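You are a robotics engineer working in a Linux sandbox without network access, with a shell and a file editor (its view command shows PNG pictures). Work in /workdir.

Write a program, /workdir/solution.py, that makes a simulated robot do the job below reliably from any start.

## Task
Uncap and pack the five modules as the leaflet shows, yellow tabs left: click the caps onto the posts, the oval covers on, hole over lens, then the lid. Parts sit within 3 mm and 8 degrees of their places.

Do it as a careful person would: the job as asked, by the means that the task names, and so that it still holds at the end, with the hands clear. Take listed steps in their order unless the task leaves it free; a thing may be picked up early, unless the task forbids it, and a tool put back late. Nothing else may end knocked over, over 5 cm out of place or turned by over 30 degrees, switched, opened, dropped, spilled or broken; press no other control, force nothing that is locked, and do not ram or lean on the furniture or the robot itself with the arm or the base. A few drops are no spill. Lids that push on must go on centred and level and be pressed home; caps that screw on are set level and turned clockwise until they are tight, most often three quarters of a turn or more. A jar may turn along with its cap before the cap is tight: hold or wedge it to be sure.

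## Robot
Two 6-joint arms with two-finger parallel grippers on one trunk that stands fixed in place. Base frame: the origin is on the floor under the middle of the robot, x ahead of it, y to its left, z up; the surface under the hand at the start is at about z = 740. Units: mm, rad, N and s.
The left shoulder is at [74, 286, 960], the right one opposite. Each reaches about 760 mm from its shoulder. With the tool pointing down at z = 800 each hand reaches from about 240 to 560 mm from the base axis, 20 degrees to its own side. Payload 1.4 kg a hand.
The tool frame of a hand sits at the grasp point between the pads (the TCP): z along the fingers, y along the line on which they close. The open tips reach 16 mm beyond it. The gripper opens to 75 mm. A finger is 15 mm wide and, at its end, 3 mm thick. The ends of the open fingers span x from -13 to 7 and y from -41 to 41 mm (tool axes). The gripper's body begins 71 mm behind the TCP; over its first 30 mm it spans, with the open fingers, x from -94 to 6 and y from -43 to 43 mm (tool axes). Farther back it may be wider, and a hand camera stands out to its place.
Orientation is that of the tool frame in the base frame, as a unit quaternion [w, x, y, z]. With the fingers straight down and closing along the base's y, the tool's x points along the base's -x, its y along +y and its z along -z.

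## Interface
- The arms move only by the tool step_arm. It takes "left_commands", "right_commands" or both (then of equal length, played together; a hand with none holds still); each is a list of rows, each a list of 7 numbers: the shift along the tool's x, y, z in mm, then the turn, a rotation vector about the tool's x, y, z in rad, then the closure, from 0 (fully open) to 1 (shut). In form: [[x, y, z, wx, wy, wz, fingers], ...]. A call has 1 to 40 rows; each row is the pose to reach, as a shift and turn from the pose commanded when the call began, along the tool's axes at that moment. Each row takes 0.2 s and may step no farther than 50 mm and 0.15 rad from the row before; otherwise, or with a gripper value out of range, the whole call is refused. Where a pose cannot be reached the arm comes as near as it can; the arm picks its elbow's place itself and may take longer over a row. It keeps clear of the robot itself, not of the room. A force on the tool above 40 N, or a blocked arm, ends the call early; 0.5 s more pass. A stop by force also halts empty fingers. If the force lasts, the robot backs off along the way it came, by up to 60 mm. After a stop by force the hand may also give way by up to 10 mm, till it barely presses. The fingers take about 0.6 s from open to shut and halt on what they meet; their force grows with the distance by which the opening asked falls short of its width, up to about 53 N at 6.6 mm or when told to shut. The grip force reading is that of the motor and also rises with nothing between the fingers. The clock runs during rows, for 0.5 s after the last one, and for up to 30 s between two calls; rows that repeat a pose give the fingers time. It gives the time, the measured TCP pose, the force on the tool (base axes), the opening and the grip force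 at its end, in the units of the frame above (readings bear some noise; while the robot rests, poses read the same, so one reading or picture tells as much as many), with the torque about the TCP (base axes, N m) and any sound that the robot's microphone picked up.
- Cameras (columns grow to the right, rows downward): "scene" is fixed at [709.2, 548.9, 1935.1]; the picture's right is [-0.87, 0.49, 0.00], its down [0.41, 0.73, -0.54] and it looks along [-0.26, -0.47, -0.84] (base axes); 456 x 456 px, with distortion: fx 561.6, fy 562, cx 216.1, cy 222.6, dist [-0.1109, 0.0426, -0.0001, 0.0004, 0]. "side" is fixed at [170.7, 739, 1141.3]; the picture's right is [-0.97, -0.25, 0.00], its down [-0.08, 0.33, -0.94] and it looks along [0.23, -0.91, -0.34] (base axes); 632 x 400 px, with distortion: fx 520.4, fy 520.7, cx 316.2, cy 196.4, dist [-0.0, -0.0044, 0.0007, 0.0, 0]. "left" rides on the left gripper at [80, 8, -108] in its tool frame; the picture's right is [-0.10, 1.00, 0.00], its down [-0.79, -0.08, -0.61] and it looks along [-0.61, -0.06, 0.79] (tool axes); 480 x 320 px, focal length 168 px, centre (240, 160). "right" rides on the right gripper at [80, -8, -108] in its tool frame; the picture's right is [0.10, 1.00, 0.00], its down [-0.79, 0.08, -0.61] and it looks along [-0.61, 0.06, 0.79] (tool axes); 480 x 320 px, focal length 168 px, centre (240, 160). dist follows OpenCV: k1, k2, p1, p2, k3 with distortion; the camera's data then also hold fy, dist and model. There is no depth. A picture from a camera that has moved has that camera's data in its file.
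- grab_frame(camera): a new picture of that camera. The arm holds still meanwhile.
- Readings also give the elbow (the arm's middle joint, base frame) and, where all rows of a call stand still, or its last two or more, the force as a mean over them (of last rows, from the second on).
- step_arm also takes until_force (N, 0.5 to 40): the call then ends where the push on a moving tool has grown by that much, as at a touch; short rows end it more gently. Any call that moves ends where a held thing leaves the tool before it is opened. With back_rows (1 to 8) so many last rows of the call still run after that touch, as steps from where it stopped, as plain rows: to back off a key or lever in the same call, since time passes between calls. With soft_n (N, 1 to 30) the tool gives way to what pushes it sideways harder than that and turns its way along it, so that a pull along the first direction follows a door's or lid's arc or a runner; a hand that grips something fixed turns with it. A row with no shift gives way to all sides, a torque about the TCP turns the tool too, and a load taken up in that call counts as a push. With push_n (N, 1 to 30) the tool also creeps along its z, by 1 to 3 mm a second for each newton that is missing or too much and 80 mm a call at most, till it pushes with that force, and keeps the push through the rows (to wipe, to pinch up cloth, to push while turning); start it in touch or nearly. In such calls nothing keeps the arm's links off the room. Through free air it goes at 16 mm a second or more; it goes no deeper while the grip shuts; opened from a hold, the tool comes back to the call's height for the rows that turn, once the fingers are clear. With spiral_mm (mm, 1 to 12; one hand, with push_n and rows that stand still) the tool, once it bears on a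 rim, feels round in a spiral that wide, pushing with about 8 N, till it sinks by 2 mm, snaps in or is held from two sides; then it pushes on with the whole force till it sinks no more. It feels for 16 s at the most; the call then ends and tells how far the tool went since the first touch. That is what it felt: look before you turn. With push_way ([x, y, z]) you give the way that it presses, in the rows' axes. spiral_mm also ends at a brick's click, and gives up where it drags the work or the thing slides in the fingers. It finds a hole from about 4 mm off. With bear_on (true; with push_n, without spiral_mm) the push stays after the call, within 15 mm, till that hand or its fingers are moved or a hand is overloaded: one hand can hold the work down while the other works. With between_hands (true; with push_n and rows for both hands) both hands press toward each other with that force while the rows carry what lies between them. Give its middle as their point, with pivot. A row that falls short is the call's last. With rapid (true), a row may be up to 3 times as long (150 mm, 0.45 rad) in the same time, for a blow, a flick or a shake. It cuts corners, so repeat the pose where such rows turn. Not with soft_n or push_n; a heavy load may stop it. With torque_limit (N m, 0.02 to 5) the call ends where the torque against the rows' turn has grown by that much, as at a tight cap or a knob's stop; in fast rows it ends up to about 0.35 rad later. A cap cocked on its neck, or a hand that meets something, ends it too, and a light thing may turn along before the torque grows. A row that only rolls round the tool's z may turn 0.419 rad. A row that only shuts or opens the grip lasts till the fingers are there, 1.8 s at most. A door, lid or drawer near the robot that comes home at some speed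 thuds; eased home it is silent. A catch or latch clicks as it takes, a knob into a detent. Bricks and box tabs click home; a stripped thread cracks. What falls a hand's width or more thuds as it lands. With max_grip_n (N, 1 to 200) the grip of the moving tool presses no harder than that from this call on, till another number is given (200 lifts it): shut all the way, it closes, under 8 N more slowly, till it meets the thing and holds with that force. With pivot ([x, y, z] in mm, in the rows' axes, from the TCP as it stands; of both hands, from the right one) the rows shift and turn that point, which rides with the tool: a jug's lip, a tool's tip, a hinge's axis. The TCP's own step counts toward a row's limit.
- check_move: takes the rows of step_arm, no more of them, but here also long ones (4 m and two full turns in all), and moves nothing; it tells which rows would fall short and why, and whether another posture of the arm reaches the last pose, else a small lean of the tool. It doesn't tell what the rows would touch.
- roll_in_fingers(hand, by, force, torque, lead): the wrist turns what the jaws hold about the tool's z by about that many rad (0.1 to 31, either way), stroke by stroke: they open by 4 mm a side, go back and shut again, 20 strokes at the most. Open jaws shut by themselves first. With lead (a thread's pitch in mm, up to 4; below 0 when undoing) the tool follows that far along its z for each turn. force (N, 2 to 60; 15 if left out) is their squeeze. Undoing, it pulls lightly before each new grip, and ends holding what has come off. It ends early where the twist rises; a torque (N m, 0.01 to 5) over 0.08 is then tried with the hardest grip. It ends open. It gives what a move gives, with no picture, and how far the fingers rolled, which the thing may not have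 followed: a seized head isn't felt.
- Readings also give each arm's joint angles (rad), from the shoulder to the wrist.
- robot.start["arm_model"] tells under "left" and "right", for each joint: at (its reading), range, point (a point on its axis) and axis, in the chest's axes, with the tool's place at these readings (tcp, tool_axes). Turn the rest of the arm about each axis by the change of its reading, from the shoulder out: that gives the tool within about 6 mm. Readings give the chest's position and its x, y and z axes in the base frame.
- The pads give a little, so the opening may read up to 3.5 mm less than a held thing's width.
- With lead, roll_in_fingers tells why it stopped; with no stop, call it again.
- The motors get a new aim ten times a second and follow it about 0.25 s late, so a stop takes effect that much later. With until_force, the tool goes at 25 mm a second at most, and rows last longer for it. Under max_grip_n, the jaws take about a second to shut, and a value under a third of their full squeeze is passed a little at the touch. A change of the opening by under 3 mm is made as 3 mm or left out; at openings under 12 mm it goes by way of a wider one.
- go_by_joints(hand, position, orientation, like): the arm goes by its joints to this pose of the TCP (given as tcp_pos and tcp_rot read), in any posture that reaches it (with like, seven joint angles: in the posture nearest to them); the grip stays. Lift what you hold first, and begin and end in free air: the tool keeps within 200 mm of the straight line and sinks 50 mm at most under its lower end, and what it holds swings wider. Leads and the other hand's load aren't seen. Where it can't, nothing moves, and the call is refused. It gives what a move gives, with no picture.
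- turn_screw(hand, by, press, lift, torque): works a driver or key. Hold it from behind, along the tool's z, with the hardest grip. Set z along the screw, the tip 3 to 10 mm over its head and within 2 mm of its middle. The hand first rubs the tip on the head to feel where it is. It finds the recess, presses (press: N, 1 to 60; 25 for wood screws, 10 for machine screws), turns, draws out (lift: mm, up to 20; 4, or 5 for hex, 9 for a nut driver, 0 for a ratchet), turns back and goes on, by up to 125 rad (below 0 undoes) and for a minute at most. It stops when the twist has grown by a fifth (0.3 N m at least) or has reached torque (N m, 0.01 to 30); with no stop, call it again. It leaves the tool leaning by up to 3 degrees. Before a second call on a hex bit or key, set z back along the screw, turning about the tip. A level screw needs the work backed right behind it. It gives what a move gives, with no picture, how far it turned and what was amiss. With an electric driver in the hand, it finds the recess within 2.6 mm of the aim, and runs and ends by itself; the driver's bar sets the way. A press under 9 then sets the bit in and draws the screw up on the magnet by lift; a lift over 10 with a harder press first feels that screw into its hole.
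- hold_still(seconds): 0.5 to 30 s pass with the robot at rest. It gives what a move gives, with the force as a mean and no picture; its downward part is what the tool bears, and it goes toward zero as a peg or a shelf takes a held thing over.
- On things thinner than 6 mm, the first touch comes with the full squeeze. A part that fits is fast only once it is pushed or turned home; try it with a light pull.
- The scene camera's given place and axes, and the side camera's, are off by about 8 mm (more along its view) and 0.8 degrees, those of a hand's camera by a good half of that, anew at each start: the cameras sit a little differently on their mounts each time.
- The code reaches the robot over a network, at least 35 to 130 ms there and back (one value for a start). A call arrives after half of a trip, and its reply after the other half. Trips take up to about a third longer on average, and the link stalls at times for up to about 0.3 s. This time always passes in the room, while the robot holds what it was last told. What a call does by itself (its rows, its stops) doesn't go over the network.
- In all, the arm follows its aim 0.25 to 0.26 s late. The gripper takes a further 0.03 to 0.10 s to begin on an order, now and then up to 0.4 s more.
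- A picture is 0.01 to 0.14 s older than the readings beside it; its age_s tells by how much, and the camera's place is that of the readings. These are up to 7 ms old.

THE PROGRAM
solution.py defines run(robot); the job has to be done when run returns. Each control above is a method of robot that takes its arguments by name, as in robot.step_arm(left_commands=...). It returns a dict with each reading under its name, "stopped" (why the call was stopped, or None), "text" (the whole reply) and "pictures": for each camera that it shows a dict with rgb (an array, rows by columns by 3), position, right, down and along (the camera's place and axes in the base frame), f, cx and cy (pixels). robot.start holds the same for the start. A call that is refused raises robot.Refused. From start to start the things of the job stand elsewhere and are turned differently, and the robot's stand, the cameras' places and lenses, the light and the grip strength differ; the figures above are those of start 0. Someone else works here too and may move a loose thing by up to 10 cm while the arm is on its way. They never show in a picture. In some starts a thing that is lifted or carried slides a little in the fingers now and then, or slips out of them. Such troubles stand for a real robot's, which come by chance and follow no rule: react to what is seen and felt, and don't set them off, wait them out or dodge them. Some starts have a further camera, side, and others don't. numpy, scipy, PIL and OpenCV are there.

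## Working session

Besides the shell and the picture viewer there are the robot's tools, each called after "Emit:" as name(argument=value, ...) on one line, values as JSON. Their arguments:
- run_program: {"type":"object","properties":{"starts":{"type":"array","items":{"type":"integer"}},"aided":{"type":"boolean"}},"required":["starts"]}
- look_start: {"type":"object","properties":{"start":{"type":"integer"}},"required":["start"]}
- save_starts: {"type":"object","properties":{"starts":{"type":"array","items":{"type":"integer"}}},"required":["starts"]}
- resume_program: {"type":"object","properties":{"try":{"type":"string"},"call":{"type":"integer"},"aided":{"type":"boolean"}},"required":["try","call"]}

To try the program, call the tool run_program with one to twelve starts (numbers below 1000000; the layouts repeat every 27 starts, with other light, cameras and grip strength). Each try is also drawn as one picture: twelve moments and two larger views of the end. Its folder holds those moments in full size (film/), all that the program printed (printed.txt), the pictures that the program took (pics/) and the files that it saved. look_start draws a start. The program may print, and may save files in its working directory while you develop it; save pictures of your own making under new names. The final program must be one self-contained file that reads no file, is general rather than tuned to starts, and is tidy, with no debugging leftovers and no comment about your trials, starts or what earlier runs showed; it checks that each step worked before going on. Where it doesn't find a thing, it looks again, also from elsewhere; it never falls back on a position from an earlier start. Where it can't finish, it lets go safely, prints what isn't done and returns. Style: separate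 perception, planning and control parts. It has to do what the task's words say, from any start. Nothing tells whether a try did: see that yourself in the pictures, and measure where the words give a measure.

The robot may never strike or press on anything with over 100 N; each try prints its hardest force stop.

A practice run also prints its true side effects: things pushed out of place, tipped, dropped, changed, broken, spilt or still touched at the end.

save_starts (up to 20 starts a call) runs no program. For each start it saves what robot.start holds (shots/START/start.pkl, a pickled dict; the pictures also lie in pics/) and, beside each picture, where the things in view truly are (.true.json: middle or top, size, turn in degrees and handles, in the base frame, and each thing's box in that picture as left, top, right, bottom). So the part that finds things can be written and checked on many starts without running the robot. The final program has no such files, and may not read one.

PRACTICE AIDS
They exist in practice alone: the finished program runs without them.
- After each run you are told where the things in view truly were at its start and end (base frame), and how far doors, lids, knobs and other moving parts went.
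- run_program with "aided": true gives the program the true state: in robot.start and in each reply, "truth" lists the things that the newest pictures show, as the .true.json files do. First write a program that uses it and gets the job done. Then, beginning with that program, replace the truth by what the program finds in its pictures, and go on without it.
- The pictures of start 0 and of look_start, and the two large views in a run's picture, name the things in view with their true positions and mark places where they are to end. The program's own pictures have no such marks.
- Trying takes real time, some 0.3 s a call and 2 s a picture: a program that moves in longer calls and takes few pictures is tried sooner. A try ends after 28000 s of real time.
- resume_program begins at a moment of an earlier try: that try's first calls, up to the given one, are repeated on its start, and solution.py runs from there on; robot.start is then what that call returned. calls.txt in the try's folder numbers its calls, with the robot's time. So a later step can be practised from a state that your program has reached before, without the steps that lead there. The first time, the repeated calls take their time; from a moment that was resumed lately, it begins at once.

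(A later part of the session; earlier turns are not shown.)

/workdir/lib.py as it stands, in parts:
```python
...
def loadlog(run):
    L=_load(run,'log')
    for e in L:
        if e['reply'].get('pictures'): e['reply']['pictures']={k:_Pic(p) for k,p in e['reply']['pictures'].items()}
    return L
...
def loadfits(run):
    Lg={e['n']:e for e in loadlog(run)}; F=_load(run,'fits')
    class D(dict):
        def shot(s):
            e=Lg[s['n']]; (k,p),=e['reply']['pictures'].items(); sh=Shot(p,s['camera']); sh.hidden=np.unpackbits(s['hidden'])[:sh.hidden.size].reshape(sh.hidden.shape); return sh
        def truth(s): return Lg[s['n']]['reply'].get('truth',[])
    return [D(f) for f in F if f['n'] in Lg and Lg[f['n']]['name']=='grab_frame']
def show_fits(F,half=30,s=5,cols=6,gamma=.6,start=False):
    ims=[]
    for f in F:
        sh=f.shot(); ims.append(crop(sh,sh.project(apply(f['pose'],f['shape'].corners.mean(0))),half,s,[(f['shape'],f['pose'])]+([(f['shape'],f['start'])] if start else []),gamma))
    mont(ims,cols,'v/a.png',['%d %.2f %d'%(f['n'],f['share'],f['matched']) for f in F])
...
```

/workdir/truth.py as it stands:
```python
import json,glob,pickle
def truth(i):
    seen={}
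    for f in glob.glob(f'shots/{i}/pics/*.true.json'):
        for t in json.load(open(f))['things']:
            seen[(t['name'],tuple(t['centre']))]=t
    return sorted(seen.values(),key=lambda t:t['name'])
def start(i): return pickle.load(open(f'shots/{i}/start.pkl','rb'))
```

Emit:
run_program(starts=[629,617,614,622,596,601,605,608], aided=true)

```text
start 629: the program ran to its end; ended at 2258 s after 1380 calls; force stops 0; side effects: none; picture: runs/057_start629/film.png
truly, at the start (base frame, mm): blister strip middle [430.0, -126.0, 746.0], turned 87.0 degrees; sample module middle [545.0, 411.0, 758.0], turned -55.0 degrees; sample module middle [542.0, 306.0, 758.0], turned -150.0 degrees; sample module middle [483.0, 357.0, 758.0], turned 20.0 degrees; sample module middle [423.0, 409.0, 758.0], turned -110.0 degrees; sample module middle [420.0, 302.0, 758.0], turned 70.0 degrees; round transport cap middle [545.0, 411.0, 765.0], turned -55.0 degrees; oval face cover middle [704.0, -36.0, 745.0], turned 78.0 degrees; round transport cap middle [542.0, 306.0, 765.0], turned -150.0 degrees; oval face cover middle [548.0, -216.0, 753.0], turned -3.0 degrees; round transport cap middle [483.0, 357.0, 765.0], turned 20.0 degrees; oval face cover middle [668.0, -91.0, 745.0], turned 96.0 degrees; round transport cap middle [423.0, 409.0, 765.0], turned -110.0 degrees; oval face cover middle [580.0, -262.0, 753.0], turned 25.0 degrees; round transport cap middle [420.0, 302.0, 765.0], turned 70.0 degrees; oval face cover middle [595.0, -303.0, 753.0], turned -87.0 degrees
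truly, at the end (base frame, mm): blister strip middle [495.0, 80.0, 756.0], turned 90.0 degrees; sample module middle [494.0, 148.0, 761.0], turned -90.0 degrees; sample module middle [494.0, 13.0, 761.0], turned -91.0 degrees; sample module middle [494.0, 46.0, 761.0], turned -89.0 degrees; sample module middle [494.0, 81.0, 761.0], turned -92.0 degrees; sample module middle [494.0, 115.0, 761.0], turned -88.0 degrees; round transport cap middle [570.0, 35.0, 767.0], turned 149.0 degrees; oval face cover middle [494.0, 81.0, 768.0], turned -91.0 degrees; round transport cap middle [570.0, -10.0, 767.0], turned -29.0 degrees; oval face cover middle [494.0, 13.0, 768.0], turned -90.0 degrees; round transport cap middle [570.0, 170.0, 767.0], turned -97.0 degrees; oval face cover middle [494.0, 148.0, 768.0], turned -90.0 degrees; round transport cap middle [570.0, 125.0, 767.0], turned 114.0 degrees; oval face cover middle [494.0, 115.0, 768.0], turned -89.0 degrees; round transport cap middle [570.0, 80.0, 767.0], turned -57.0 degrees; oval face cover middle [494.0, 46.0, 768.0], turned -89.0 degrees
All five modules are packed.
calls 1380 cpu 178

start 617: the program ran to its end; ended at 2431 s after 1575 calls; force stops 0; side effects: none; picture: runs/057_start617/film.png
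truly, at the start (base frame, mm): blister strip middle [352.0, -263.0, 746.0], turned 80.0 degrees; sample module middle [449.0, 385.0, 758.0], turned -32.0 degrees; sample module middle [487.0, 287.0, 758.0], turned -127.0 degrees; sample module middle [413.0, 312.0, 758.0], turned 43.0 degrees; sample module middle [337.0, 336.0, 758.0], turned -87.0 degrees; sample module middle [376.0, 236.0, 758.0], turned 93.0 degrees; round transport cap middle [449.0, 385.0, 765.0], turned -32.0 degrees; oval face cover middle [528.0, -212.0, 753.0], turned -172.0 degrees; round transport cap middle [487.0, 287.0, 765.0], turned -127.0 degrees; oval face cover middle [460.0, -224.0, 753.0], turned -105.0 degrees; round transport cap middle [413.0, 312.0, 765.0], turned 43.0 degrees; oval face cover middle [635.0, -237.0, 745.0], turned 152.0 degrees; round transport cap middle [337.0, 336.0, 765.0], turned -87.0 degrees; oval face cover middle [364.0, -401.0, 745.0], turned 151.0 degrees; round transport cap middle [376.0, 236.0, 765.0], turned 93.0 degrees; oval face cover middle [661.0, -358.0, 745.0], turned 124.0 degrees
truly, at the end (base frame, mm): blister strip middle [396.0, 30.0, 756.0], turned 90.0 degrees; sample module middle [396.0, 30.0, 761.0], turned -89.0 degrees; sample module middle [394.0, 65.0, 761.0], turned -89.0 degrees; sample module middle [395.0, -4.0, 761.0], turned -87.0 degrees; sample module middle [394.0, 98.0, 761.0], turned -89.0 degrees; sample module middle [395.0, -37.0, 761.0], turned -92.0 degrees; round transport cap middle [470.0, -15.0, 767.0], turned 176.0 degrees; oval face cover middle [396.0, 30.0, 768.0], turned -91.0 degrees; round transport cap middle [470.0, 30.0, 767.0], turned 101.0 degrees; oval face cover middle [395.0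, -4.0, 768.0], turned -89.0 degrees; round transport cap middle [470.0, 75.0, 767.0], turned 105.0 degrees; oval face cover middle [395.0, 65.0, 768.0], turned -90.0 degrees; round transport cap middle [470.0, 120.0, 767.0], turned 180.0 degrees; oval face cover middle [395.0, -37.0, 768.0], turned -91.0 degrees; round transport cap middle [470.0, -60.0, 767.0], turned -46.0 degrees; oval face cover middle [394.0, 98.0, 768.0], turned -89.0 degrees
All five modules are packed.
calls 1575 cpu 166

start 614: the program ran to its end; ended at 2079 s after 1313 calls; force stops 0; side effects: none; picture: runs/057_start614/film.png
truly, at the start (base frame, mm): blister strip middle [349.0, -251.0, 746.0], turned -89.0 degrees; sample module middle [491.0, 384.0, 758.0], turned -67.0 degrees; sample module middle [465.0, 282.0, 758.0], turned -162.0 degrees; sample module middle [419.0, 345.0, 758.0], turned 8.0 degrees; sample module middle [371.0, 408.0, 758.0], turned -122.0 degrees; sample module middle [345.0, 304.0, 758.0], turned 58.0 degrees; round transport cap middle [491.0, 384.0, 765.0], turned -67.0 degrees; oval face cover middle [601.0, -120.0, 745.0], turned 50.0 degrees; round transport cap middle [465.0, 282.0, 765.0], turned -162.0 degrees; oval face cover middle [528.0, -101.0, 745.0], turned 43.0 degrees; round transport cap middle [419.0, 345.0, 765.0], turned 8.0 degrees; oval face cover middle [477.0, -283.0, 753.0], turned -142.0 degrees; round transport cap middle [371.0, 408.0, 765.0], turned -122.0 degrees; oval face cover middle [420.0, -318.0, 753.0], turned 137.0 degrees; round transport cap middle [345.0, 304.0, 765.0], turned 58.0 degrees; oval face cover middle [710.0, -252.0, 745.0], turned -9.0 degrees
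truly, at the end (base frame, mm): blister strip middle [395.0, 30.0, 756.0], turned -90.0 degrees; sample module middle [395.0, -38.0, 761.0], turned -90.0 degrees; sample module middle [394.0, 30.0, 761.0], turned -88.0 degrees; sample module middle [395.0, 98.0, 761.0], turned -91.0 degrees; sample module middle [394.0, 65.0, 761.0], turned -90.0 degrees; sample module middle [394.0, -4.0, 761.0], turned -88.0 degrees; round transport cap middle [470.0, 120.0, 767.0], turned 144.0 degrees; oval face cover middle [395.0, 98.0, 768.0], turned -92.0 degrees; round transport cap middle [470.0, 75.0, 767.0], turned -103.0 degrees; oval face cover middle [394.0, 65.0, 768.0], turned -92.0 degrees; round transport cap middle [470.0, -15.0, 767.0], turned -148.0 degrees; oval face cover middle [395.0, -38.0, 768.0], turned -89.0 degrees; round transport cap middle [470.0, 30.0, 767.0], turned 107.0 degrees; oval face cover middle [394.0, -4.0, 768.0], turned -89.0 degrees; round transport cap middle [470.0, -60.0, 767.0], turned 69.0 degrees; oval face cover middle [394.0, 30.0, 768.0], turned -88.0 degrees
All five modules are packed.
calls 1313 cpu 156

start 622: the program ran to its end; ended at 2057 s after 1214 calls; force stops 0; side effects: none; picture: runs/057_start622/film.png
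truly, at the start (base frame, mm): blister strip middle [355.0, -409.0, 746.0], turned -92.0 degrees; sample module middle [396.0, 211.0, 758.0], turned -52.0 degrees; sample module middle [397.0, 106.0, 758.0], turned -147.0 degrees; sample module middle [337.0, 155.0, 758.0], turned 23.0 degrees; sample module middle [274.0, 204.0, 758.0], turned -107.0 degrees; sample module middle [275.0, 97.0, 758.0], turned 73.0 degrees; round transport cap middle [396.0, 211.0, 765.0], turned -52.0 degrees; oval face cover middle [470.0, -269.0, 745.0], turned 114.0 degrees; round transport cap middle [397.0, 106.0, 765.0], turned -147.0 degrees; oval face cover middle [449.0, -337.0, 753.0], turned 119.0 degrees; round transport cap middle [337.0, 155.0, 765.0], turned 23.0 degrees; oval face cover middle [496.0, -380.0, 753.0], turned 165.0 degrees; round transport cap middle [274.0, 204.0, 765.0], turned -107.0 degrees; oval face cover middle [430.0, -404.0, 753.0], turned -1.0 degrees; round transport cap middle [275.0, 97.0, 765.0], turned 73.0 degrees; oval face cover middle [692.0, -410.0, 745.0], turned 45.0 degrees
truly, at the end (base frame, mm): blister strip middle [395.0, -120.0, 756.0], turned 90.0 degrees; sample module middle [394.0, -122.0, 761.0], turned -89.0 degrees; sample module middle [394.0, -54.0, 761.0], turned -87.0 degrees; sample module middle [394.0, -188.0, 761.0], turned -90.0 degrees; sample module middle [394.0, -87.0, 761.0], turned -88.0 degrees; sample module middle [395.0, -154.0, 761.0], turned -90.0 degrees; round transport cap middle [470.0, -75.0, 767.0], turned 44.0 degrees; oval face cover middle [394.0, -87.0, 768.0], turned -90.0 degrees; round transport cap middle [470.0, -165.0, 767.0], turned -45.0 degrees; oval face cover middle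 [394.0, -122.0, 768.0], turned -88.0 degrees; round transport cap middle [470.0, -30.0, 767.0], turned 97.0 degrees; oval face cover middle [395.0, -154.0, 768.0], turned -91.0 degrees; round transport cap middle [470.0, -120.0, 767.0], turned -30.0 degrees; oval face cover middle [394.0, -188.0, 768.0], turned -91.0 degrees; round transport cap middle [470.0, -210.0, 767.0], turned -104.0 degrees; oval face cover middle [394.0, -54.0, 768.0], turned -90.0 degrees
All five modules are packed.
calls 1214 cpu 167

start 596: the program ran to its end; ended at 3667 s after 2555 calls; force stops 0; side effects: none; picture: runs/057_start596/film.png
truly, at the start (base frame, mm): blister strip middle [353.0, -274.0, 746.0], turned -90.0 degrees; sample module middle [539.0, 374.0, 758.0], turned -53.0 degrees; sample module middle [538.0, 269.0, 758.0], turned -148.0 degrees; sample module middle [479.0, 319.0, 758.0], turned 22.0 degrees; sample module middle [417.0, 369.0, 758.0], turned -108.0 degrees; sample module middle [416.0, 262.0, 758.0], turned 72.0 degrees; round transport cap middle [539.0, 374.0, 765.0], turned -53.0 degrees; oval face cover middle [509.0, -182.0, 745.0], turned -47.0 degrees; round transport cap middle [538.0, 269.0, 765.0], turned -148.0 degrees; oval face cover middle [494.0, -329.0, 753.0], turned 4.0 degrees; round transport cap middle [479.0, 319.0, 765.0], turned 22.0 degrees; oval face cover middle [546.0, -310.0, 753.0], turned 71.0 degrees; round transport cap middle [417.0, 369.0, 765.0], turned -108.0 degrees; oval face cover middle [454.0, -404.0, 753.0], turned 170.0 degrees; round transport cap middle [416.0, 262.0, 765.0], turned 72.0 degrees; oval face cover middle [352.0, -340.0, 747.0], turned 53.0 degrees
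truly, at the end (base frame, mm): blister strip middle [395.0, -20.0, 756.0], turned 90.0 degrees; sample module middle [393.0, 14.0, 761.0], turned -91.0 degrees; sample module middle [393.0, -54.0, 761.0], turned -90.0 degrees; sample module middle [393.0, -19.0, 761.0], turned -89.0 degrees; sample module middle [317.0, 21.0, 750.0], turned 141.0 degrees; sample module middle [393.0, -88.0, 761.0], turned -93.0 degrees; round transport cap middle [470.0, -65.0, 767.0], turned -61.0 degrees; oval face cover middle [393.0, -19.0, 768.0], turned -90.0 degrees; round transport cap middle [470.0, 25.0, 767.0], turned -165.0 degrees; oval face cover middle [393.0, -88.0, 768.0], turned -90.0 degrees; round transport cap middle [470.0, -20.0, 767.0], turned -118.0 degrees; oval face cover middle [393.0, 14.0, 768.0], turned -89.0 degrees; round transport cap middle [470.0, -110.0, 767.0], turned 96.0 degrees; oval face cover middle [393.0, -54.0, 768.0], turned -90.0 degrees; round transport cap middle [470.0, 70.0, 767.0], turned -16.0 degrees; oval face cover middle [392.0, 45.0, 757.0], turned -90.0 degrees
Not done: 1 modules in the pockets, 1 covers on the modules, the lid on the blister
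calls 2555 cpu 308

start 601: the program ran to its end; ended at 1845 s after 1109 calls; force stops 0; side effects: none; picture: runs/057_start601/film.png
truly, at the start (base frame, mm): blister strip middle [239.0, -186.0, 746.0], turned -68.0 degrees; sample module middle [361.0, 274.0, 758.0], turned -35.0 degrees; sample module middle [394.0, 175.0, 758.0], turned -130.0 degrees; sample module middle [321.0, 203.0, 758.0], turned 40.0 degrees; sample module middle [247.0, 231.0, 758.0], turned -90.0 degrees; sample module middle [280.0, 129.0, 758.0], turned 90.0 degrees; round transport cap middle [361.0, 274.0, 765.0], turned -35.0 degrees; oval face cover middle [412.0, -300.0, 753.0], turned 29.0 degrees; round transport cap middle [394.0, 175.0, 765.0], turned -130.0 degrees; oval face cover middle [564.0, -189.0, 745.0], turned 15.0 degrees; round transport cap middle [321.0, 203.0, 765.0], turned 40.0 degrees; oval face cover middle [547.0, -270.0, 745.0], turned -172.0 degrees; round transport cap middle [247.0, 231.0, 765.0], turned -90.0 degrees; oval face cover middle [459.0, -431.0, 753.0], turned -18.0 degrees; round transport cap middle [280.0, 129.0, 765.0], turned 90.0 degrees; oval face cover middle [551.0, -520.0, 745.0], turned 99.0 degrees
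truly, at the end (base frame, mm): blister strip middle [346.0, -70.0, 756.0], turned 90.0 degrees; sample module middle [345.0, -69.0, 761.0], turned -95.0 degrees; sample module middle [345.0, -36.0, 761.0], turned -92.0 degrees; sample module middle [346.0, -2.0, 761.0], turned -91.0 degrees; sample module middle [344.0, -103.0, 761.0], turned -88.0 degrees; sample module middle [344.0, -138.0, 761.0], turned -92.0 degrees; round transport cap middle [420.0, 20.0, 767.0], turned -121.0 degrees; oval face cover middle [345.0, -36.0, 768.0], turned -90.0 degrees; round transport cap middle [420.0, -25.0, 767.0], turned -91.0 degrees; oval face cover middle [344.0, -138.0, 768.0], turned -90.0 degrees; round transport cap middle [420.0, -115.0, 767.0], turned -119.0 degrees; oval face cover middle [345.0, -103.0, 768.0], turned -89.0 degrees; round transport cap middle [420.0, -160.0, 767.0], turned 73.0 degrees; oval face cover middle [345.0, -69.0, 768.0], turned -92.0 degrees; round transport cap middle [420.0, -70.0, 767.0], turned 92.0 degrees; oval face cover middle [346.0, -2.0, 768.0], turned -89.0 degrees
All five modules are packed.
calls 1109 cpu 126

start 605: the program ran to its end; ended at 2180 s after 1403 calls; force stops 0; side effects: none; picture: runs/057_start605/film.png
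truly, at the start (base frame, mm): blister strip middle [338.0, -218.0, 746.0], turned -91.0 degrees; sample module middle [507.0, 408.0, 758.0], turned -56.0 degrees; sample module middle [501.0, 303.0, 758.0], turned -151.0 degrees; sample module middle [444.0, 356.0, 758.0], turned 19.0 degrees; sample module middle [385.0, 409.0, 758.0], turned -111.0 degrees; sample module middle [379.0, 302.0, 758.0], turned 69.0 degrees; round transport cap middle [507.0, 408.0, 765.0], turned -56.0 degrees; oval face cover middle [555.0, -44.0, 745.0], turned 67.0 degrees; round transport cap middle [501.0, 303.0, 765.0], turned -151.0 degrees; oval face cover middle [427.0, -252.0, 753.0], turned -155.0 degrees; round transport cap middle [444.0, 356.0, 765.0], turned 19.0 degrees; oval face cover middle [468.0, -297.0, 753.0], turned 80.0 degrees; round transport cap middle [385.0, 409.0, 765.0], turned -111.0 degrees; oval face cover middle [574.0, -166.0, 745.0], turned 42.0 degrees; round transport cap middle [379.0, 302.0, 765.0], turned 69.0 degrees; oval face cover middle [437.0, -351.0, 753.0], turned 23.0 degrees
truly, at the end (base frame, mm): blister strip middle [396.0, 31.0, 756.0], turned -90.0 degrees; sample module middle [394.0, 65.0, 761.0], turned -90.0 degrees; sample module middle [395.0, -37.0, 761.0], turned -91.0 degrees; sample module middle [395.0, 30.0, 761.0], turned -88.0 degrees; sample module middle [394.0, 99.0, 761.0], turned -91.0 degrees; sample module middle [394.0, -3.0, 761.0], turned -89.0 degrees; round transport cap middle [470.0, 30.0, 767.0], turned 172.0 degrees; oval face cover middle [395.0, 30.0, 768.0], turned -90.0 degrees; round transport cap middle [470.0, -60.0, 767.0], turned 44.0 degrees; oval face cover middle [394.0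, -3.0, 768.0], turned -89.0 degrees; round transport cap middle [470.0, -15.0, 767.0], turned -90.0 degrees; oval face cover middle [395.0, 99.0, 768.0], turned -90.0 degrees; round transport cap middle [470.0, 75.0, 767.0], turned -30.0 degrees; oval face cover middle [394.0, 65.0, 768.0], turned -90.0 degrees; round transport cap middle [470.0, 120.0, 767.0], turned 128.0 degrees; oval face cover middle [395.0, -37.0, 768.0], turned -88.0 degrees
All five modules are packed.
calls 1403 cpu 161

start 608: the program ran to its end; ended at 1966 s after 1075 calls; force stops 0; side effects: none; picture: runs/057_start608/film.png
truly, at the start (base frame, mm): blister strip middle [300.0, -312.0, 746.0], turned -93.0 degrees; sample module middle [406.0, 343.0, 758.0], turned -43.0 degrees; sample module middle [425.0, 240.0, 758.0], turned -138.0 degrees; sample module middle [357.0, 278.0, 758.0], turned 32.0 degrees; sample module middle [287.0, 316.0, 758.0], turned -98.0 degrees; sample module middle [306.0, 211.0, 758.0], turned 82.0 degrees; round transport cap middle [406.0, 343.0, 765.0], turned -43.0 degrees; oval face cover middle [591.0, -197.0, 745.0], turned 134.0 degrees; round transport cap middle [425.0, 240.0, 765.0], turned -138.0 degrees; oval face cover middle [403.0, -241.0, 753.0], turned -69.0 degrees; round transport cap middle [357.0, 278.0, 765.0], turned 32.0 degrees; oval face cover middle [464.0, -271.0, 753.0], turned 78.0 degrees; round transport cap middle [287.0, 316.0, 765.0], turned -98.0 degrees; oval face cover middle [332.0, -374.0, 745.0], turned -90.0 degrees; round transport cap middle [306.0, 211.0, 765.0], turned 82.0 degrees; oval face cover middle [571.0, -402.0, 745.0], turned 178.0 degrees
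truly, at the end (base frame, mm): blister strip middle [346.0, -21.0, 756.0], turned -90.0 degrees; sample module middle [345.0, -21.0, 761.0], turned -88.0 degrees; sample module middle [345.0, -88.0, 761.0], turned -88.0 degrees; sample module middle [346.0, 14.0, 761.0], turned -88.0 degrees; sample module middle [345.0, -55.0, 761.0], turned -89.0 degrees; sample module middle [345.0, 48.0, 761.0], turned -89.0 degrees; round transport cap middle [420.0, 25.0, 767.0], turned 16.0 degrees; oval face cover middle [345.0, -21.0, 768.0], turned -90.0 degrees; round transport cap middle [420.0, -20.0, 767.0], turned 90.0 degrees; oval face cover middle [345.0, -55.0, 768.0], turned -89.0 degrees; round transport cap middle [420.0, -65.0, 767.0], turned 93.0 degrees; oval face cover middle [345.0, -88.0, 768.0], turned -88.0 degrees; round transport cap middle [420.0, 70.0, 767.0], turned 179.0 degrees; oval face cover middle [346.0, 14.0, 768.0], turned -89.0 degrees; round transport cap middle [420.0, -110.0, 767.0], turned 89.0 degrees; oval face cover middle [345.0, 48.0, 768.0], turned -89.0 degrees
All five modules are packed.
calls 1075 cpu 144
```

```bash
cd /workdir; for r in 629 617 614 622 596 601 605 608; do echo "== $r $(grep -c 'DIP cover' runs/057_start$r/dev.txt) dips"; grep -n "TROUBLE\|DROP\|CRASH" runs/057_start$r/dev.txt | cut -c1-110; done; grep -n "DOWN module\|inspect.*module\|plan module" runs/057_start596/dev.txt | cut -c1-140 | head -40
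```

```text
== 629 9 dips
345:TROUBLE the cap is not where it was
367:TROUBLE the cap is not where it was
468:TROUBLE the lying cap seems to be out of reach
== 617 30 dips
979:TROUBLE the cover finds no way into its seat
1218:TROUBLE the cover finds no way into its seat
== 614 14 dips
== 622 5 dips
726:TROUBLE what seemed a cover is a overturned cover
732:TROUBLE the right hand did not get through: None
== 596 11 dips
46:TROUBLE the fingers did not close on the cover
73:TROUBLE the blister is not where it was
99:TROUBLE the lying cover does not show clearly
103:TROUBLE the lying cover is not where it was
122:TROUBLE what seemed a lying cover is a overturned cover
127:TROUBLE what seemed a overturned cover is a lying cover
132:TROUBLE what seemed a lying cover is a cover
273:TROUBLE the left hand did not get through: stopped in row 12 (left hand): the held thing left the tool; th
276:TROUBLE the module slipped out of the fingers
298:TROUBLE what seemed a cover is a lying cover
318:TROUBLE the lying cover does not show clearly
325:TROUBLE what seemed a lying cover is a overturned cover
494:TROUBLE the left hand did not get through: out of reach
710:TROUBLE the module finds no way into its seat
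783:TROUBLE the module finds no way into its seat
854:TROUBLE the module finds no way into its seat
924:TROUBLE the module finds no way into its seat
993:TROUBLE the module finds no way into its seat
1061:TROUBLE the module finds no way into its seat
1125:TROUBLE the module finds no way into its seat
1145:TROUBLE the left hand did not get through: stopped in row 5 (left hand): the held thing left the tool; th
1148:TROUBLE the module slipped out of the fingers
1242:TROUBLE the module finds no way into its seat
1312:TROUBLE the module finds no way into its seat
1388:TROUBLE the module finds no way into its seat
== 601 5 dips
== 605 19 dips
1062:TROUBLE the cover finds no way into its seat
== 608 6 dips
544:  plan module right cost 0.7 final True lean 0 askew 0 open 26.0 [393.39 -87.17 750.97]
567:    DOWN module [ 0.3 -0.3  3.   0.1 -0.1  0.2] 3.0 0
570:    767 inspect True 751.0 module [392.8 -87.3 751. ] yaw -94 err [-0.2  0.7 -0. ] yaw -4.4 front 1.00
572:  plan module right cost 0.7 final True lean 0 askew 0 open 26.0 [393.62 -53.57 750.97]
596:    DOWN module [ 0.8 -0.9  1.  -0.1 -0.1 -0. ] 1.0 0
599:    801 inspect True 751.0 module [393. -54. 751.] yaw -93 err [-0. -0. -0.] yaw -1.4 front 1.00
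601:  plan module right cost 0.7 final True lean 0 askew 0 open 26.0 [393.85 -19.97 750.97]
624:    DOWN module [ 0.8 -0.8  0.8 -0.  -0.   0.1] 0.8 0
627:    830 inspect True 751.0 module [393.1 -20.7 751. ] yaw -92 err [ 0.1  0.3 -0. ] yaw -2.4 front 1.00
629:  plan module left cost 0.7 final True lean 0 askew 0 open 26.0 [394.09  13.63 750.97]
649:    DOWN module [-1.3 -0.5  0.9  0.   0.2  0.1] 0.9 0
652:    860 inspect True 751.0 module [393.9  14.2 751. ] yaw -91 err [-0.1 -0.8 -0. ] yaw -0.4 front 1.00
654:  plan module left cost 1.9 final True lean 8 askew 0 open 26.0 [394.32  47.23 750.97]
717:  plan module left cost 1.9 final True lean 8 askew 0 open 26.0 [394.32  47.23 750.97]
790:  plan module left cost 1.9 final True lean 8 askew 0 open 26.0 [394.32  47.23 750.97]
861:  plan module left cost 1.9 final True lean 8 askew 0 open 26.0 [394.32  47.23 750.97]
929:  plan module left cost 1.9 final True lean 8 askew 0 open 26.0 [394.32  47.23 750.97]
998:  plan module left cost 1.9 final True lean 8 askew 0 open 26.0 [394.32  47.23 750.97]
1066:  plan module left cost 1.9 final True lean 8 askew 0 open 26.0 [394.32  47.23 750.97]
1131:  plan module left cost 1.9 final True lean 8 askew 0 open 26.0 [394.32  47.23 750.97]
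1160:  plan module left cost 1.7 final True lean 0 askew 0 open 26.0 [394.32  47.23 750.97]
1181:  plan module left cost 1.7 final True lean 0 askew 0 open 26.0 [394.32  47.23 750.97]
1248:  plan module left cost 1.7 final True lean 0 askew 0 open 26.0 [394.32  47.23 750.97]
1318:  plan module left cost 1.7 final True lean 0 askew 0 open 26.0 [394.32  47.23 750.97]
1411:    2205 inspect True 751.0 module [392.6 -87.1 751. ] yaw -92 err [-0.4 -0.1 -0. ] yaw -2.4 front 1.00
1455:    2248 inspect True 751.0 module [392.7 -53.5 751. ] yaw -93 err [-0.3  0.5 -0. ] yaw -1.4 front 1.00
1545:    2351 inspect True 751.0 module [393.7  13.8 751. ] yaw -93 err [-0.3 -1.2 -0. ] yaw -2.4 front 1.00
1597:    2405 inspect True 751.0 module [393.3  14.  751. ] yaw -91 err [ 0.3 -1.  -0. ] yaw -0.4 front 1.00
1689:    2512 inspect True 751.0 module [392.9 -20.4 751. ] yaw -92 err [-0.1  0.6 -0. ] yaw -2.4 front 1.00
```

```bash
cd /workdir && sed -n '18,140p;265,345p' runs/057_start596/dev.txt | grep -v "plate \|checkpoint\|in hand\|^$\|hovering\|arrived\|settled\|survey c[a-z]* [a-z]* *\[[45]" | cut -c1-125 | head -120
```

```text
  cal left 215 0.96 8
   long blister 0.34 [ 352. -274.] 90
   long lid 0.54 [ 266. -278.] 104
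   found [('cover', 0.4), ('capped module', 0.37), ('cover', 0.52), ('cover', 0.52), ('cover', 0.25), ('cover', 0.51), ('capp
    60 survey blister [ 352. -274.  740.] yaw 90 err [-1.  0.  0.] yaw 0.0 
    60 survey lid [ 266. -278.  740.] yaw 104  
    60 survey cover [ 546.  -313.   748.7] yaw 65 err [ 0.  -3.   0.9] yaw -5.6 front 0.10
    60 survey cover [ 494.  -333.2  747.9] yaw 13 err [-0.  -4.2  0. ] yaw 9.2 front 0.09
    60 survey cover [ 452.5 -405.3  747.9] yaw 170 err [-1.5 -1.3  0.1] yaw 0.2 front 0.22
    60 survey cover [ 510.2 -179.9  740.4] yaw -45 err [1.2 2.1 0.5] yaw 1.6 front 0.27
    60 survey cover [ 351.9 -340.2  741. ] yaw 52 err [-0.1 -0.2 -0.9] yaw -0.5 front 0.27
  plan cover right cost 3.6 final False lean 8 askew 0 open 20.1 None
    62 recognise cover [ 353.4 -339.9  739.3] yaw 55 err [ 1.4  0.1 -2.5] yaw 2.3 front 0.52
    64 sight cover [ 352.9 -337.8  741.7] yaw 54 err [ 0.9  2.2 -0.2] yaw 0.6 front 0.72
    66 sight cover [ 352.8 -337.8  742.5] yaw 53 err [0.8 2.2 0.6] yaw 0.0 front 0.88
    closed 0.0 expected 17.2
TROUBLE the fingers did not close on the cover
  plan cover right cost 4.5 final False lean 38 askew 0 open 20.1 None
    87 recognise cover [ 353.3 -337.   742.8] yaw 53 err [-0.7  3.   0.9] yaw -0.5 front 1.75
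  plan cover right cost 4.4 final False lean 8 askew 30 open 33.1 None
    93 recognise cover [ 353.5 -337.5  742.1] yaw 54 err [-0.5  2.5  0.2] yaw 0.9 front 2.13
    95 sight cover [ 353.4 -337.1  743.6] yaw 54 err [-0.6  2.9  1.7] yaw 1.2 front 2.31
    97 sight cover [ 353.3 -337.2  743.8] yaw 54 err [-0.7  2.8  2. ] yaw 0.9 front 2.47
    closed 22.2 expected 21.1
    110 held cover [ 352.8 -337.2  766.9] yaw 53 err [-0.3  3.8  2.1] yaw -30.1 front 2.47
    114 held cover [ 312.  -398.1  765. ] yaw -20 err [2.  2.9 2.1] yaw -30.8 front 2.47
    stands [-1.54  1.77 10.01]
    stranger [ 401. -410.  750.] None
    121 held cover [ 371.6 -399.5  766.2] yaw 20 err [0.7 4.5 1.4] yaw -31.1 front 2.47
    stands [-0.57  0.34 11.18]
    129 held cover [ 413.8 -280.4  764.8] yaw 100 err [-2.2  2.6  1.9] yaw -31.2 front 2.47
    stands [-0.69  0.12  6.76]
  plan blister right cost 0.0 final True lean 8 askew -0 open 55.9 [394.54 -19.98 750.  ]
TROUBLE the blister is not where it was
   long blister 0.34 [ 376. -234.] 132
   found [('lying cover', 0.17)] of 17
    152 survey lid [ 268.2 -277.6  739.2] yaw 104  
    152 survey cover [ 549.7 -307.3  749.9] yaw 73 err [-0.4  1.7  2. ] yaw 1.7 front 0.10
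    152 survey cover [ 496.3 -325.7  750.3] yaw 4 err [-1.7  2.3  2.4] yaw 0.3 front 0.09
    152 survey cover [ 455.5 -400.8  750.1] yaw 168 err [-2.5  3.2  2.3] yaw -1.6 front 0.22
    152 survey cover [ 510.9 -179.9  741.5] yaw -47 err [1.9 2.1 1.7] yaw 0.5 front 0.27
    152 survey blister [ 376. -234.  740.] yaw 132 err [0. 2. 0.] yaw 0.0 
    152 survey lying cover [ 409.1 -280.7  752.3] yaw -41 err [-7.8  4.3 13.9] yaw -172.8 
  plan lying cover right cost 0.6 final False lean 15 askew -90 open 41.0 None
    154 recognise lying cover [ 416.7 -276.6  740.8] yaw 133 err [-0.5  8.6  2.4] yaw 0.8 
  plan lying cover right cost 7.7 final False lean 38 askew 0 open 18.6 None
    156 recognise lying cover [ 415.5 -280.7  742. ] yaw -27 err [-1.2  4.2  3.6] yaw -159.1 
  plan lying cover right cost 7.5 final False lean 15 askew -90 open 29.0 None
    158 recognise lying cover [ 411.5 -289.7  753.1] yaw 41 err [-4.9 -4.2 14.6] yaw -91.4 
  plan lying cover right cost 0.3 final False lean 15 askew -90 open 41.0 None
    162 recognise lying cover [ 423.5 -292.8  752.4] yaw -50 err [ 6.5 -7.9 14. ] yaw 178.3 
TROUBLE the lying cover does not show clearly
  plan lying cover right cost 0.5 final False lean 15 askew -90 open 41.0 None
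TROUBLE the lying cover is not where it was
   found [('lying cover', 0.19)] of 15
    179 survey lid [ 266.4 -275.7  737.3] yaw 104  
    179 survey cover [ 546.5 -308.   749.2] yaw 70 err [-3.5  1.   1.4] yaw -0.7 front 0.10
    179 survey cover [ 495.  -326.1  750.8] yaw 3 err [-3.   1.9  3. ] yaw -1.0 front 0.09
    179 survey cover [ 455.5 -400.8  749.9] yaw 169 err [-2.5  3.2  2. ] yaw -0.9 front 0.22
    179 survey cover [ 507.5 -180.3  742.7] yaw -47 err [-1.5  1.7  2.9] yaw 0.4 front 0.27
    179 survey blister [ 375.5 -233.9  740.2] yaw 132 err [-0.5  2.   0.2] yaw -0.2 
    179 survey lying cover [ 416.7 -282.5  740.9] yaw -42 err [-0.3  2.4  2.5] yaw -173.8 
  plan lying cover right cost 5.9 final False lean 45 askew 0 open 14.6 None
    181 recognise overturned cover [ 426.1 -275.7  740.3] yaw 41 err [ 9.1  9.3 -1.6] yaw 88.5 
TROUBLE what seemed a lying cover is a overturned cover
  plan overturned cover right cost 0.8 final False lean 8 askew 0 open 29.1 None
    184 recognise lying cover [ 414.7 -281.7  742.8] yaw -51 err [-2.1  3.1  4.3] yaw 177.0 
TROUBLE what seemed a overturned cover is a lying cover
  plan lying cover right cost 6.6 final False lean 15 askew -90 open 33.0 None
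    186 recognise cover [ 416.4 -281.9  743.7] yaw 135 err [-0.6  3.1  1.8] yaw 3.0 front 0.37
TROUBLE what seemed a lying cover is a cover
  plan blister right cost 0.0 final True lean 8 askew 0 open 55.9 [394.54 -19.98 750.  ]
    188 recognise blister [ 374.1 -235.6  740. ] yaw 132 err [-1.8  0.4 -0. ] yaw -0.4 
    190 sight blister [ 374.5 -234.7  739.7] yaw 132 err [-1.5  1.2 -0.3] yaw -0.3 
    192 sight blister [ 374.4 -234.9  740. ] yaw 132 err [-1.6  1.1 -0. ] yaw -0.3 
    353 held cap [469.4  24.  762.4] yaw -15 err [-0.6 -1.   0.8] yaw -0.0 
    DOWN cap [-0.2 -0.8  0.7 -0.2  0.2  0.1] 0.8 1
    closed 13.6 expected 14.6
   # 374 step_arm stopped in row 12 (left hand): the held thing left the tool; the commanded pose is now the measured one ['s
TROUBLE the left hand did not get through: stopped in row 12 (left hand): the held thing left the tool; the commanded pose is
TROUBLE the module slipped out of the fingers
   found [('module', 0.23), ('cover', 0.14)] of 11
    388 survey lid [ 266.4 -275.7  737.3] yaw 104  
    388 survey cover [ 545.6 -307.4  749.1] yaw 69 err [-4.4  1.6  1.2] yaw -2.1 front 0.10
    388 survey cover [ 494.1 -325.6  749. ] yaw 6 err [-3.9  2.4  1.2] yaw 2.2 front 0.09
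    388 survey cover [ 455.5 -400.8  749.9] yaw 169 err [-2.5  3.2  2. ] yaw -0.9 front 0.22
    388 survey cover [ 507.5 -180.3  742.7] yaw -47 err [-1.5  1.7  2.9] yaw 0.4 front 0.27
    388 survey module [314.9 -81.6 741.5] yaw -1 err [-0.2  0.4  1.5] yaw -0.1 front 1.00
    388 survey module [311.8 -17.5 740.1] yaw -1 err [0.8 1.5 0.1] yaw -1.9 front 1.00
  plan cover right cost 6.5 final False lean 15 askew -15 open 31.2 None
    390 recognise lying cover [396.3  42.6 752.4] yaw 88 err [ 0.3 -1.6  4. ] yaw 177.7 
TROUBLE what seemed a cover is a lying cover
  plan lying cover left cost 6.5 final False lean 45 askew 90 open 33.0 None
    396 recognise lying cover [395.8  44.6 750.3] yaw -86 err [-0.2  0.4  1.8] yaw 3.7 
  plan lying cover left cost 7.4 final False lean 8 askew 0 open 14.6 None
    399 recognise lying cover [395.9  55.4 751.5] yaw 93 err [-0.1 11.2  3.1] yaw -177.0 
  plan lying cover left cost 7.6 final False lean 45 askew 90 open 33.0 None
    406 recognise lying cover [396.2  44.9 752. ] yaw -106 err [0.2 0.8 3.6] yaw -16.3 
  plan lying cover left cost 6.9 final False lean 45 askew 0 open 14.6 None
    412 recognise lying cover [398.9  45.3 751.5] yaw -4 err [3.  1.2 3. ] yaw 86.1 
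TROUBLE the lying cover does not show clearly
  plan lying cover right cost 6.7 final False lean 45 askew 0 open 14.6 None
    420 recognise overturned cover [392.9  52.7 751.1] yaw 90 err [-3.1  8.7 -0.8] yaw -0.4 
TROUBLE what seemed a lying cover is a overturned cover
  plan capped module left cost 0.0 final False lean 0 askew -0 open 36.8 None
    424 recognise capped module [480.  319.6 747.9] yaw 3 err [ 1.1  0.6 -0.1] yaw -0.0 
    426 sight capped module [480.  318.4 748.4] yaw 3 err [ 1.  -0.7  0.4] yaw 0.0 
    428 sight capped module [479.5 318.5 748.7] yaw 3 err [ 0.5 -0.6  0.7] yaw -0.0 
    top -1.4 [-1.61 -0.83 -1.4 ] [-3.1 -1.5  5.5]
    closed 24.8 expected 24.8
    438 held capped module [476.3 318.5 771.8] yaw 3 err [0.3 0.5 1.8] yaw -0.0 
  meeting [340.   0. 870.] [-0.17  0.96  0.22]
    441 held capped module [341.6   0.9 865.8] yaw -20 err [-0.   1.5  1.1] yaw 0.0 
    taker sees [-0.57 -0.54  0.03  0.1  -0.14 18.56] [0.23 0.14 2.76]
    taker sees [-0.56 -0.58  0.55  0.11 -0.15 18.08] [0.23 0.17 2.45]
    touch: gap -0.3 holder moved [-0.38  0.06  0.23] [ 1.6 -3.2 -2. ] [ 1.8  2.2 -3.4]
    taker sees [-0.05  0.33  0.82  0.11 -0.15 18.44] [0.15 0.1  0.3 ]
```

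```bash
cd /workdir && python - <<'E'
from lib import *
L=loadlog('057_start596'); last={}
seen=[]
for e in L[:760]:
    for t in e['reply'].get('truth',[]) or []:
        if t['name'].startswith('oval') and t['centre'][0]<450 and t['centre'][1]>-395 or t['name'].startswith('blister s'):
            key=t['name'][:4]; s=(np.array(t['centre'],int).tolist(),int(t['yaw']),t['tilt'])
            if key not in last or np.linalg.norm(np.subtract(s[0],last[key][0]))>6 or abs(s[2]-last[key][2])>15: print(e['n'],key,s,end=' | '); last[key]=s
E
```

```text
1 blis ([353, -274, 746], -90, 0) | 1 oval ([352, -340, 747], 53, 0) | 107 blis ([360, -280, 746], -95, 0) | 109 blis ([361, -280, 766], -96, 1) | 109 oval ([353, -341, 770], 83, 4) | 111 blis ([379, -433, 800], -168, 3) | 113 blis ([371, -390, 764], -168, 2) | 115 blis ([372, -390, 756], -167, 7) | 117 blis ([372, -390, 768], -168, 2) | 118 blis ([450, -385, 804], -129, 1) | 120 blis ([410, -356, 765], -128, 1) | 122 blis ([412, -356, 759], -127, 9) | 124 blis ([412, -355, 770], -127, 1) | 125 blis ([414, -251, 801], -76, 1) | 125 oval ([428, -311, 806], 103, 5) | 126 blis ([411, -207, 803], -48, 1) | 128 blis ([376, -236, 763], -48, 1) | 128 oval ([416, -283, 768], 131, 5) | 130 blis ([376, -236, 746], -48, 0) | 130 oval ([416, -283, 750], 131, 5) | 195 blis ([375, -236, 766], -48, 0) | 195 oval ([417, -285, 767], 132, 0) | 197 blis ([394, -128, 808], 30, 3) | 198 blis ([396, -19, 778], 90, 1) | 198 oval ([398, 45, 778], -91, 1) | 200 blis ([397, -17, 767], 90, 0) | 200 oval ([398, 47, 767], -90, 0) | 206 blis ([394, -21, 758], 90, 1) | 206 oval ([396, 43, 757], -90, 1) | 
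```

```bash
cd /workdir && python - <<'E'
from lib import *
F=[f for f in loadfits('057_start596') if f['n'] in (62,66,87,97,154,156,158,162,181,184,186,390,396,399,406,412,420) and f['by']=='refine']
show_fits(F[:18],half=32,s=4,cols=6,gamma=.7)
E
sed -n '/def identify/,/def find_small/p' src/d_scene.py | head -60; sed -n '/^def match/,/^def tab_turn/p' src/c_vision.py; sed -n '/^def ring_evidence/,$p' src/c_vision.py
```

```text
    def identify(self, shots, frame, kinds, reach=9.0):
        """The small thing of one of these kinds that shows best near the frame, or None."""
        outlines = dict.fromkeys(kind if kind in TOPPLED else kind.upright for kind in kinds if shots)
        perches = [0, BLISTER.height - POCKET_FLOOR] if self.blister_under(frame[:3, 3]) else [0]
        found = [self.find_as(kind, shots, frame, reach, perch) for kind, perch in itertools.product(outlines, perches)]
        for thing in filter(None, found):   # half a capped module looks much like a bare one, or like a cap
            thing.kinds, thing.score = kinds, thing.score * (0.7 if thing.kind.upright in (CAP, MODULE) and CAPPED in kinds else 1)
        return max(filter(None, found), key=lambda thing: thing.score, default=None)

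    def find_as(self, kind, shots, frame, reach, perch):
        """A thing with the outline of this kind near the frame, this high above the floor, or None."""
        shape, toppled = kind.shape.parts[0] if kind in TWO_FACED else kind.shape, kind in TOPPLED
        turns = np.arange(0, kind.period + 1e-3, 12 * DEG) if toppled else np.arange(0, np.pi * bool(kind.period) + 1e-3, 20 * DEG)
        frame = flat_pose(*frame[:2, 3], self.floor_at(frame[:3, 3]) + perch, yaw_of(frame))
        if toppled:
            frame, reach, turns = search_near(shots[:1], shape, frame, reach, turns, 1.5, blur=0.8)[1], 4.5, span(12 * DEG, 12 * DEG)
        starts = [search_near([shot], shape, frame, reach, turns, 1.5, blur=0.8)[1] for shot in shots]
        starts = [flat_pose(*start[:2, 3], self.floor_at(start[:3, 3]) + perch, yaw_of(start)) for start in starts]
        scores, fits = zip(*[match(shot, shape, start, toppled) for shot, start in zip(shots, starts)])
        best, score = int(np.argmax(scores)), np.mean(scores) * (0.9 if toppled else 1) * (0.8 if perch else 1)
        if score < 0.12 or fits[best].share < (0.6 if toppled else 0.72):
            return None
        if kind in TWO_FACED:
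            marks = [contrast(shot, kind.shape.parts[1], np.array([fit.pose, fit.pose @ HALF_TURN]), 0.6, 1.0)
                     for shot, fit in zip(shots, fits)]
            kind = TWO_FACED[kind][0] if np.max(marks) < TWO_FACED[kind][1] else kind
        thing = Thing(kind, fits[best].pose, score=score)
        thing.find_front(shots[best])
        return thing
def match(shot, shape, start, toppled):
    """How well a small thing that rests near this pose shows, and its fit."""
    spread, reaches = ([3, 3, 2, 1e-3, 0.05, 0.3], (3, 2, 1.5)) if toppled else ([3, 3, 1, 1e-3, 1e-3, 0.3], (2, 1.5))
    fit = fit_shape(shot, shape, start, spread, reaches=reaches)
    return contrast(shot, shape, fit.pose[None], blur=0.6, limit=0.6)[0] * fit.share ** 2, fit


def tab_turn(shot, frame):
def ring_evidence(shot, frame):
    """Above zero if a cover's white ring, which lies off its middle, is where the pose has it; below if opposite."""
    outline = fit_shape(shot, COVER_BODY, frame, [2, 2, 1, 1e-3, 1e-3, 0.1], reaches=(2, 1.5))
    rings = contrast(shot, COVER_RING, np.array([outline.pose, outline.pose @ HALF_TURN]), blur=0.6, limit=1.0)
    return (rings[0] - rings[1]) * outline.share
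```

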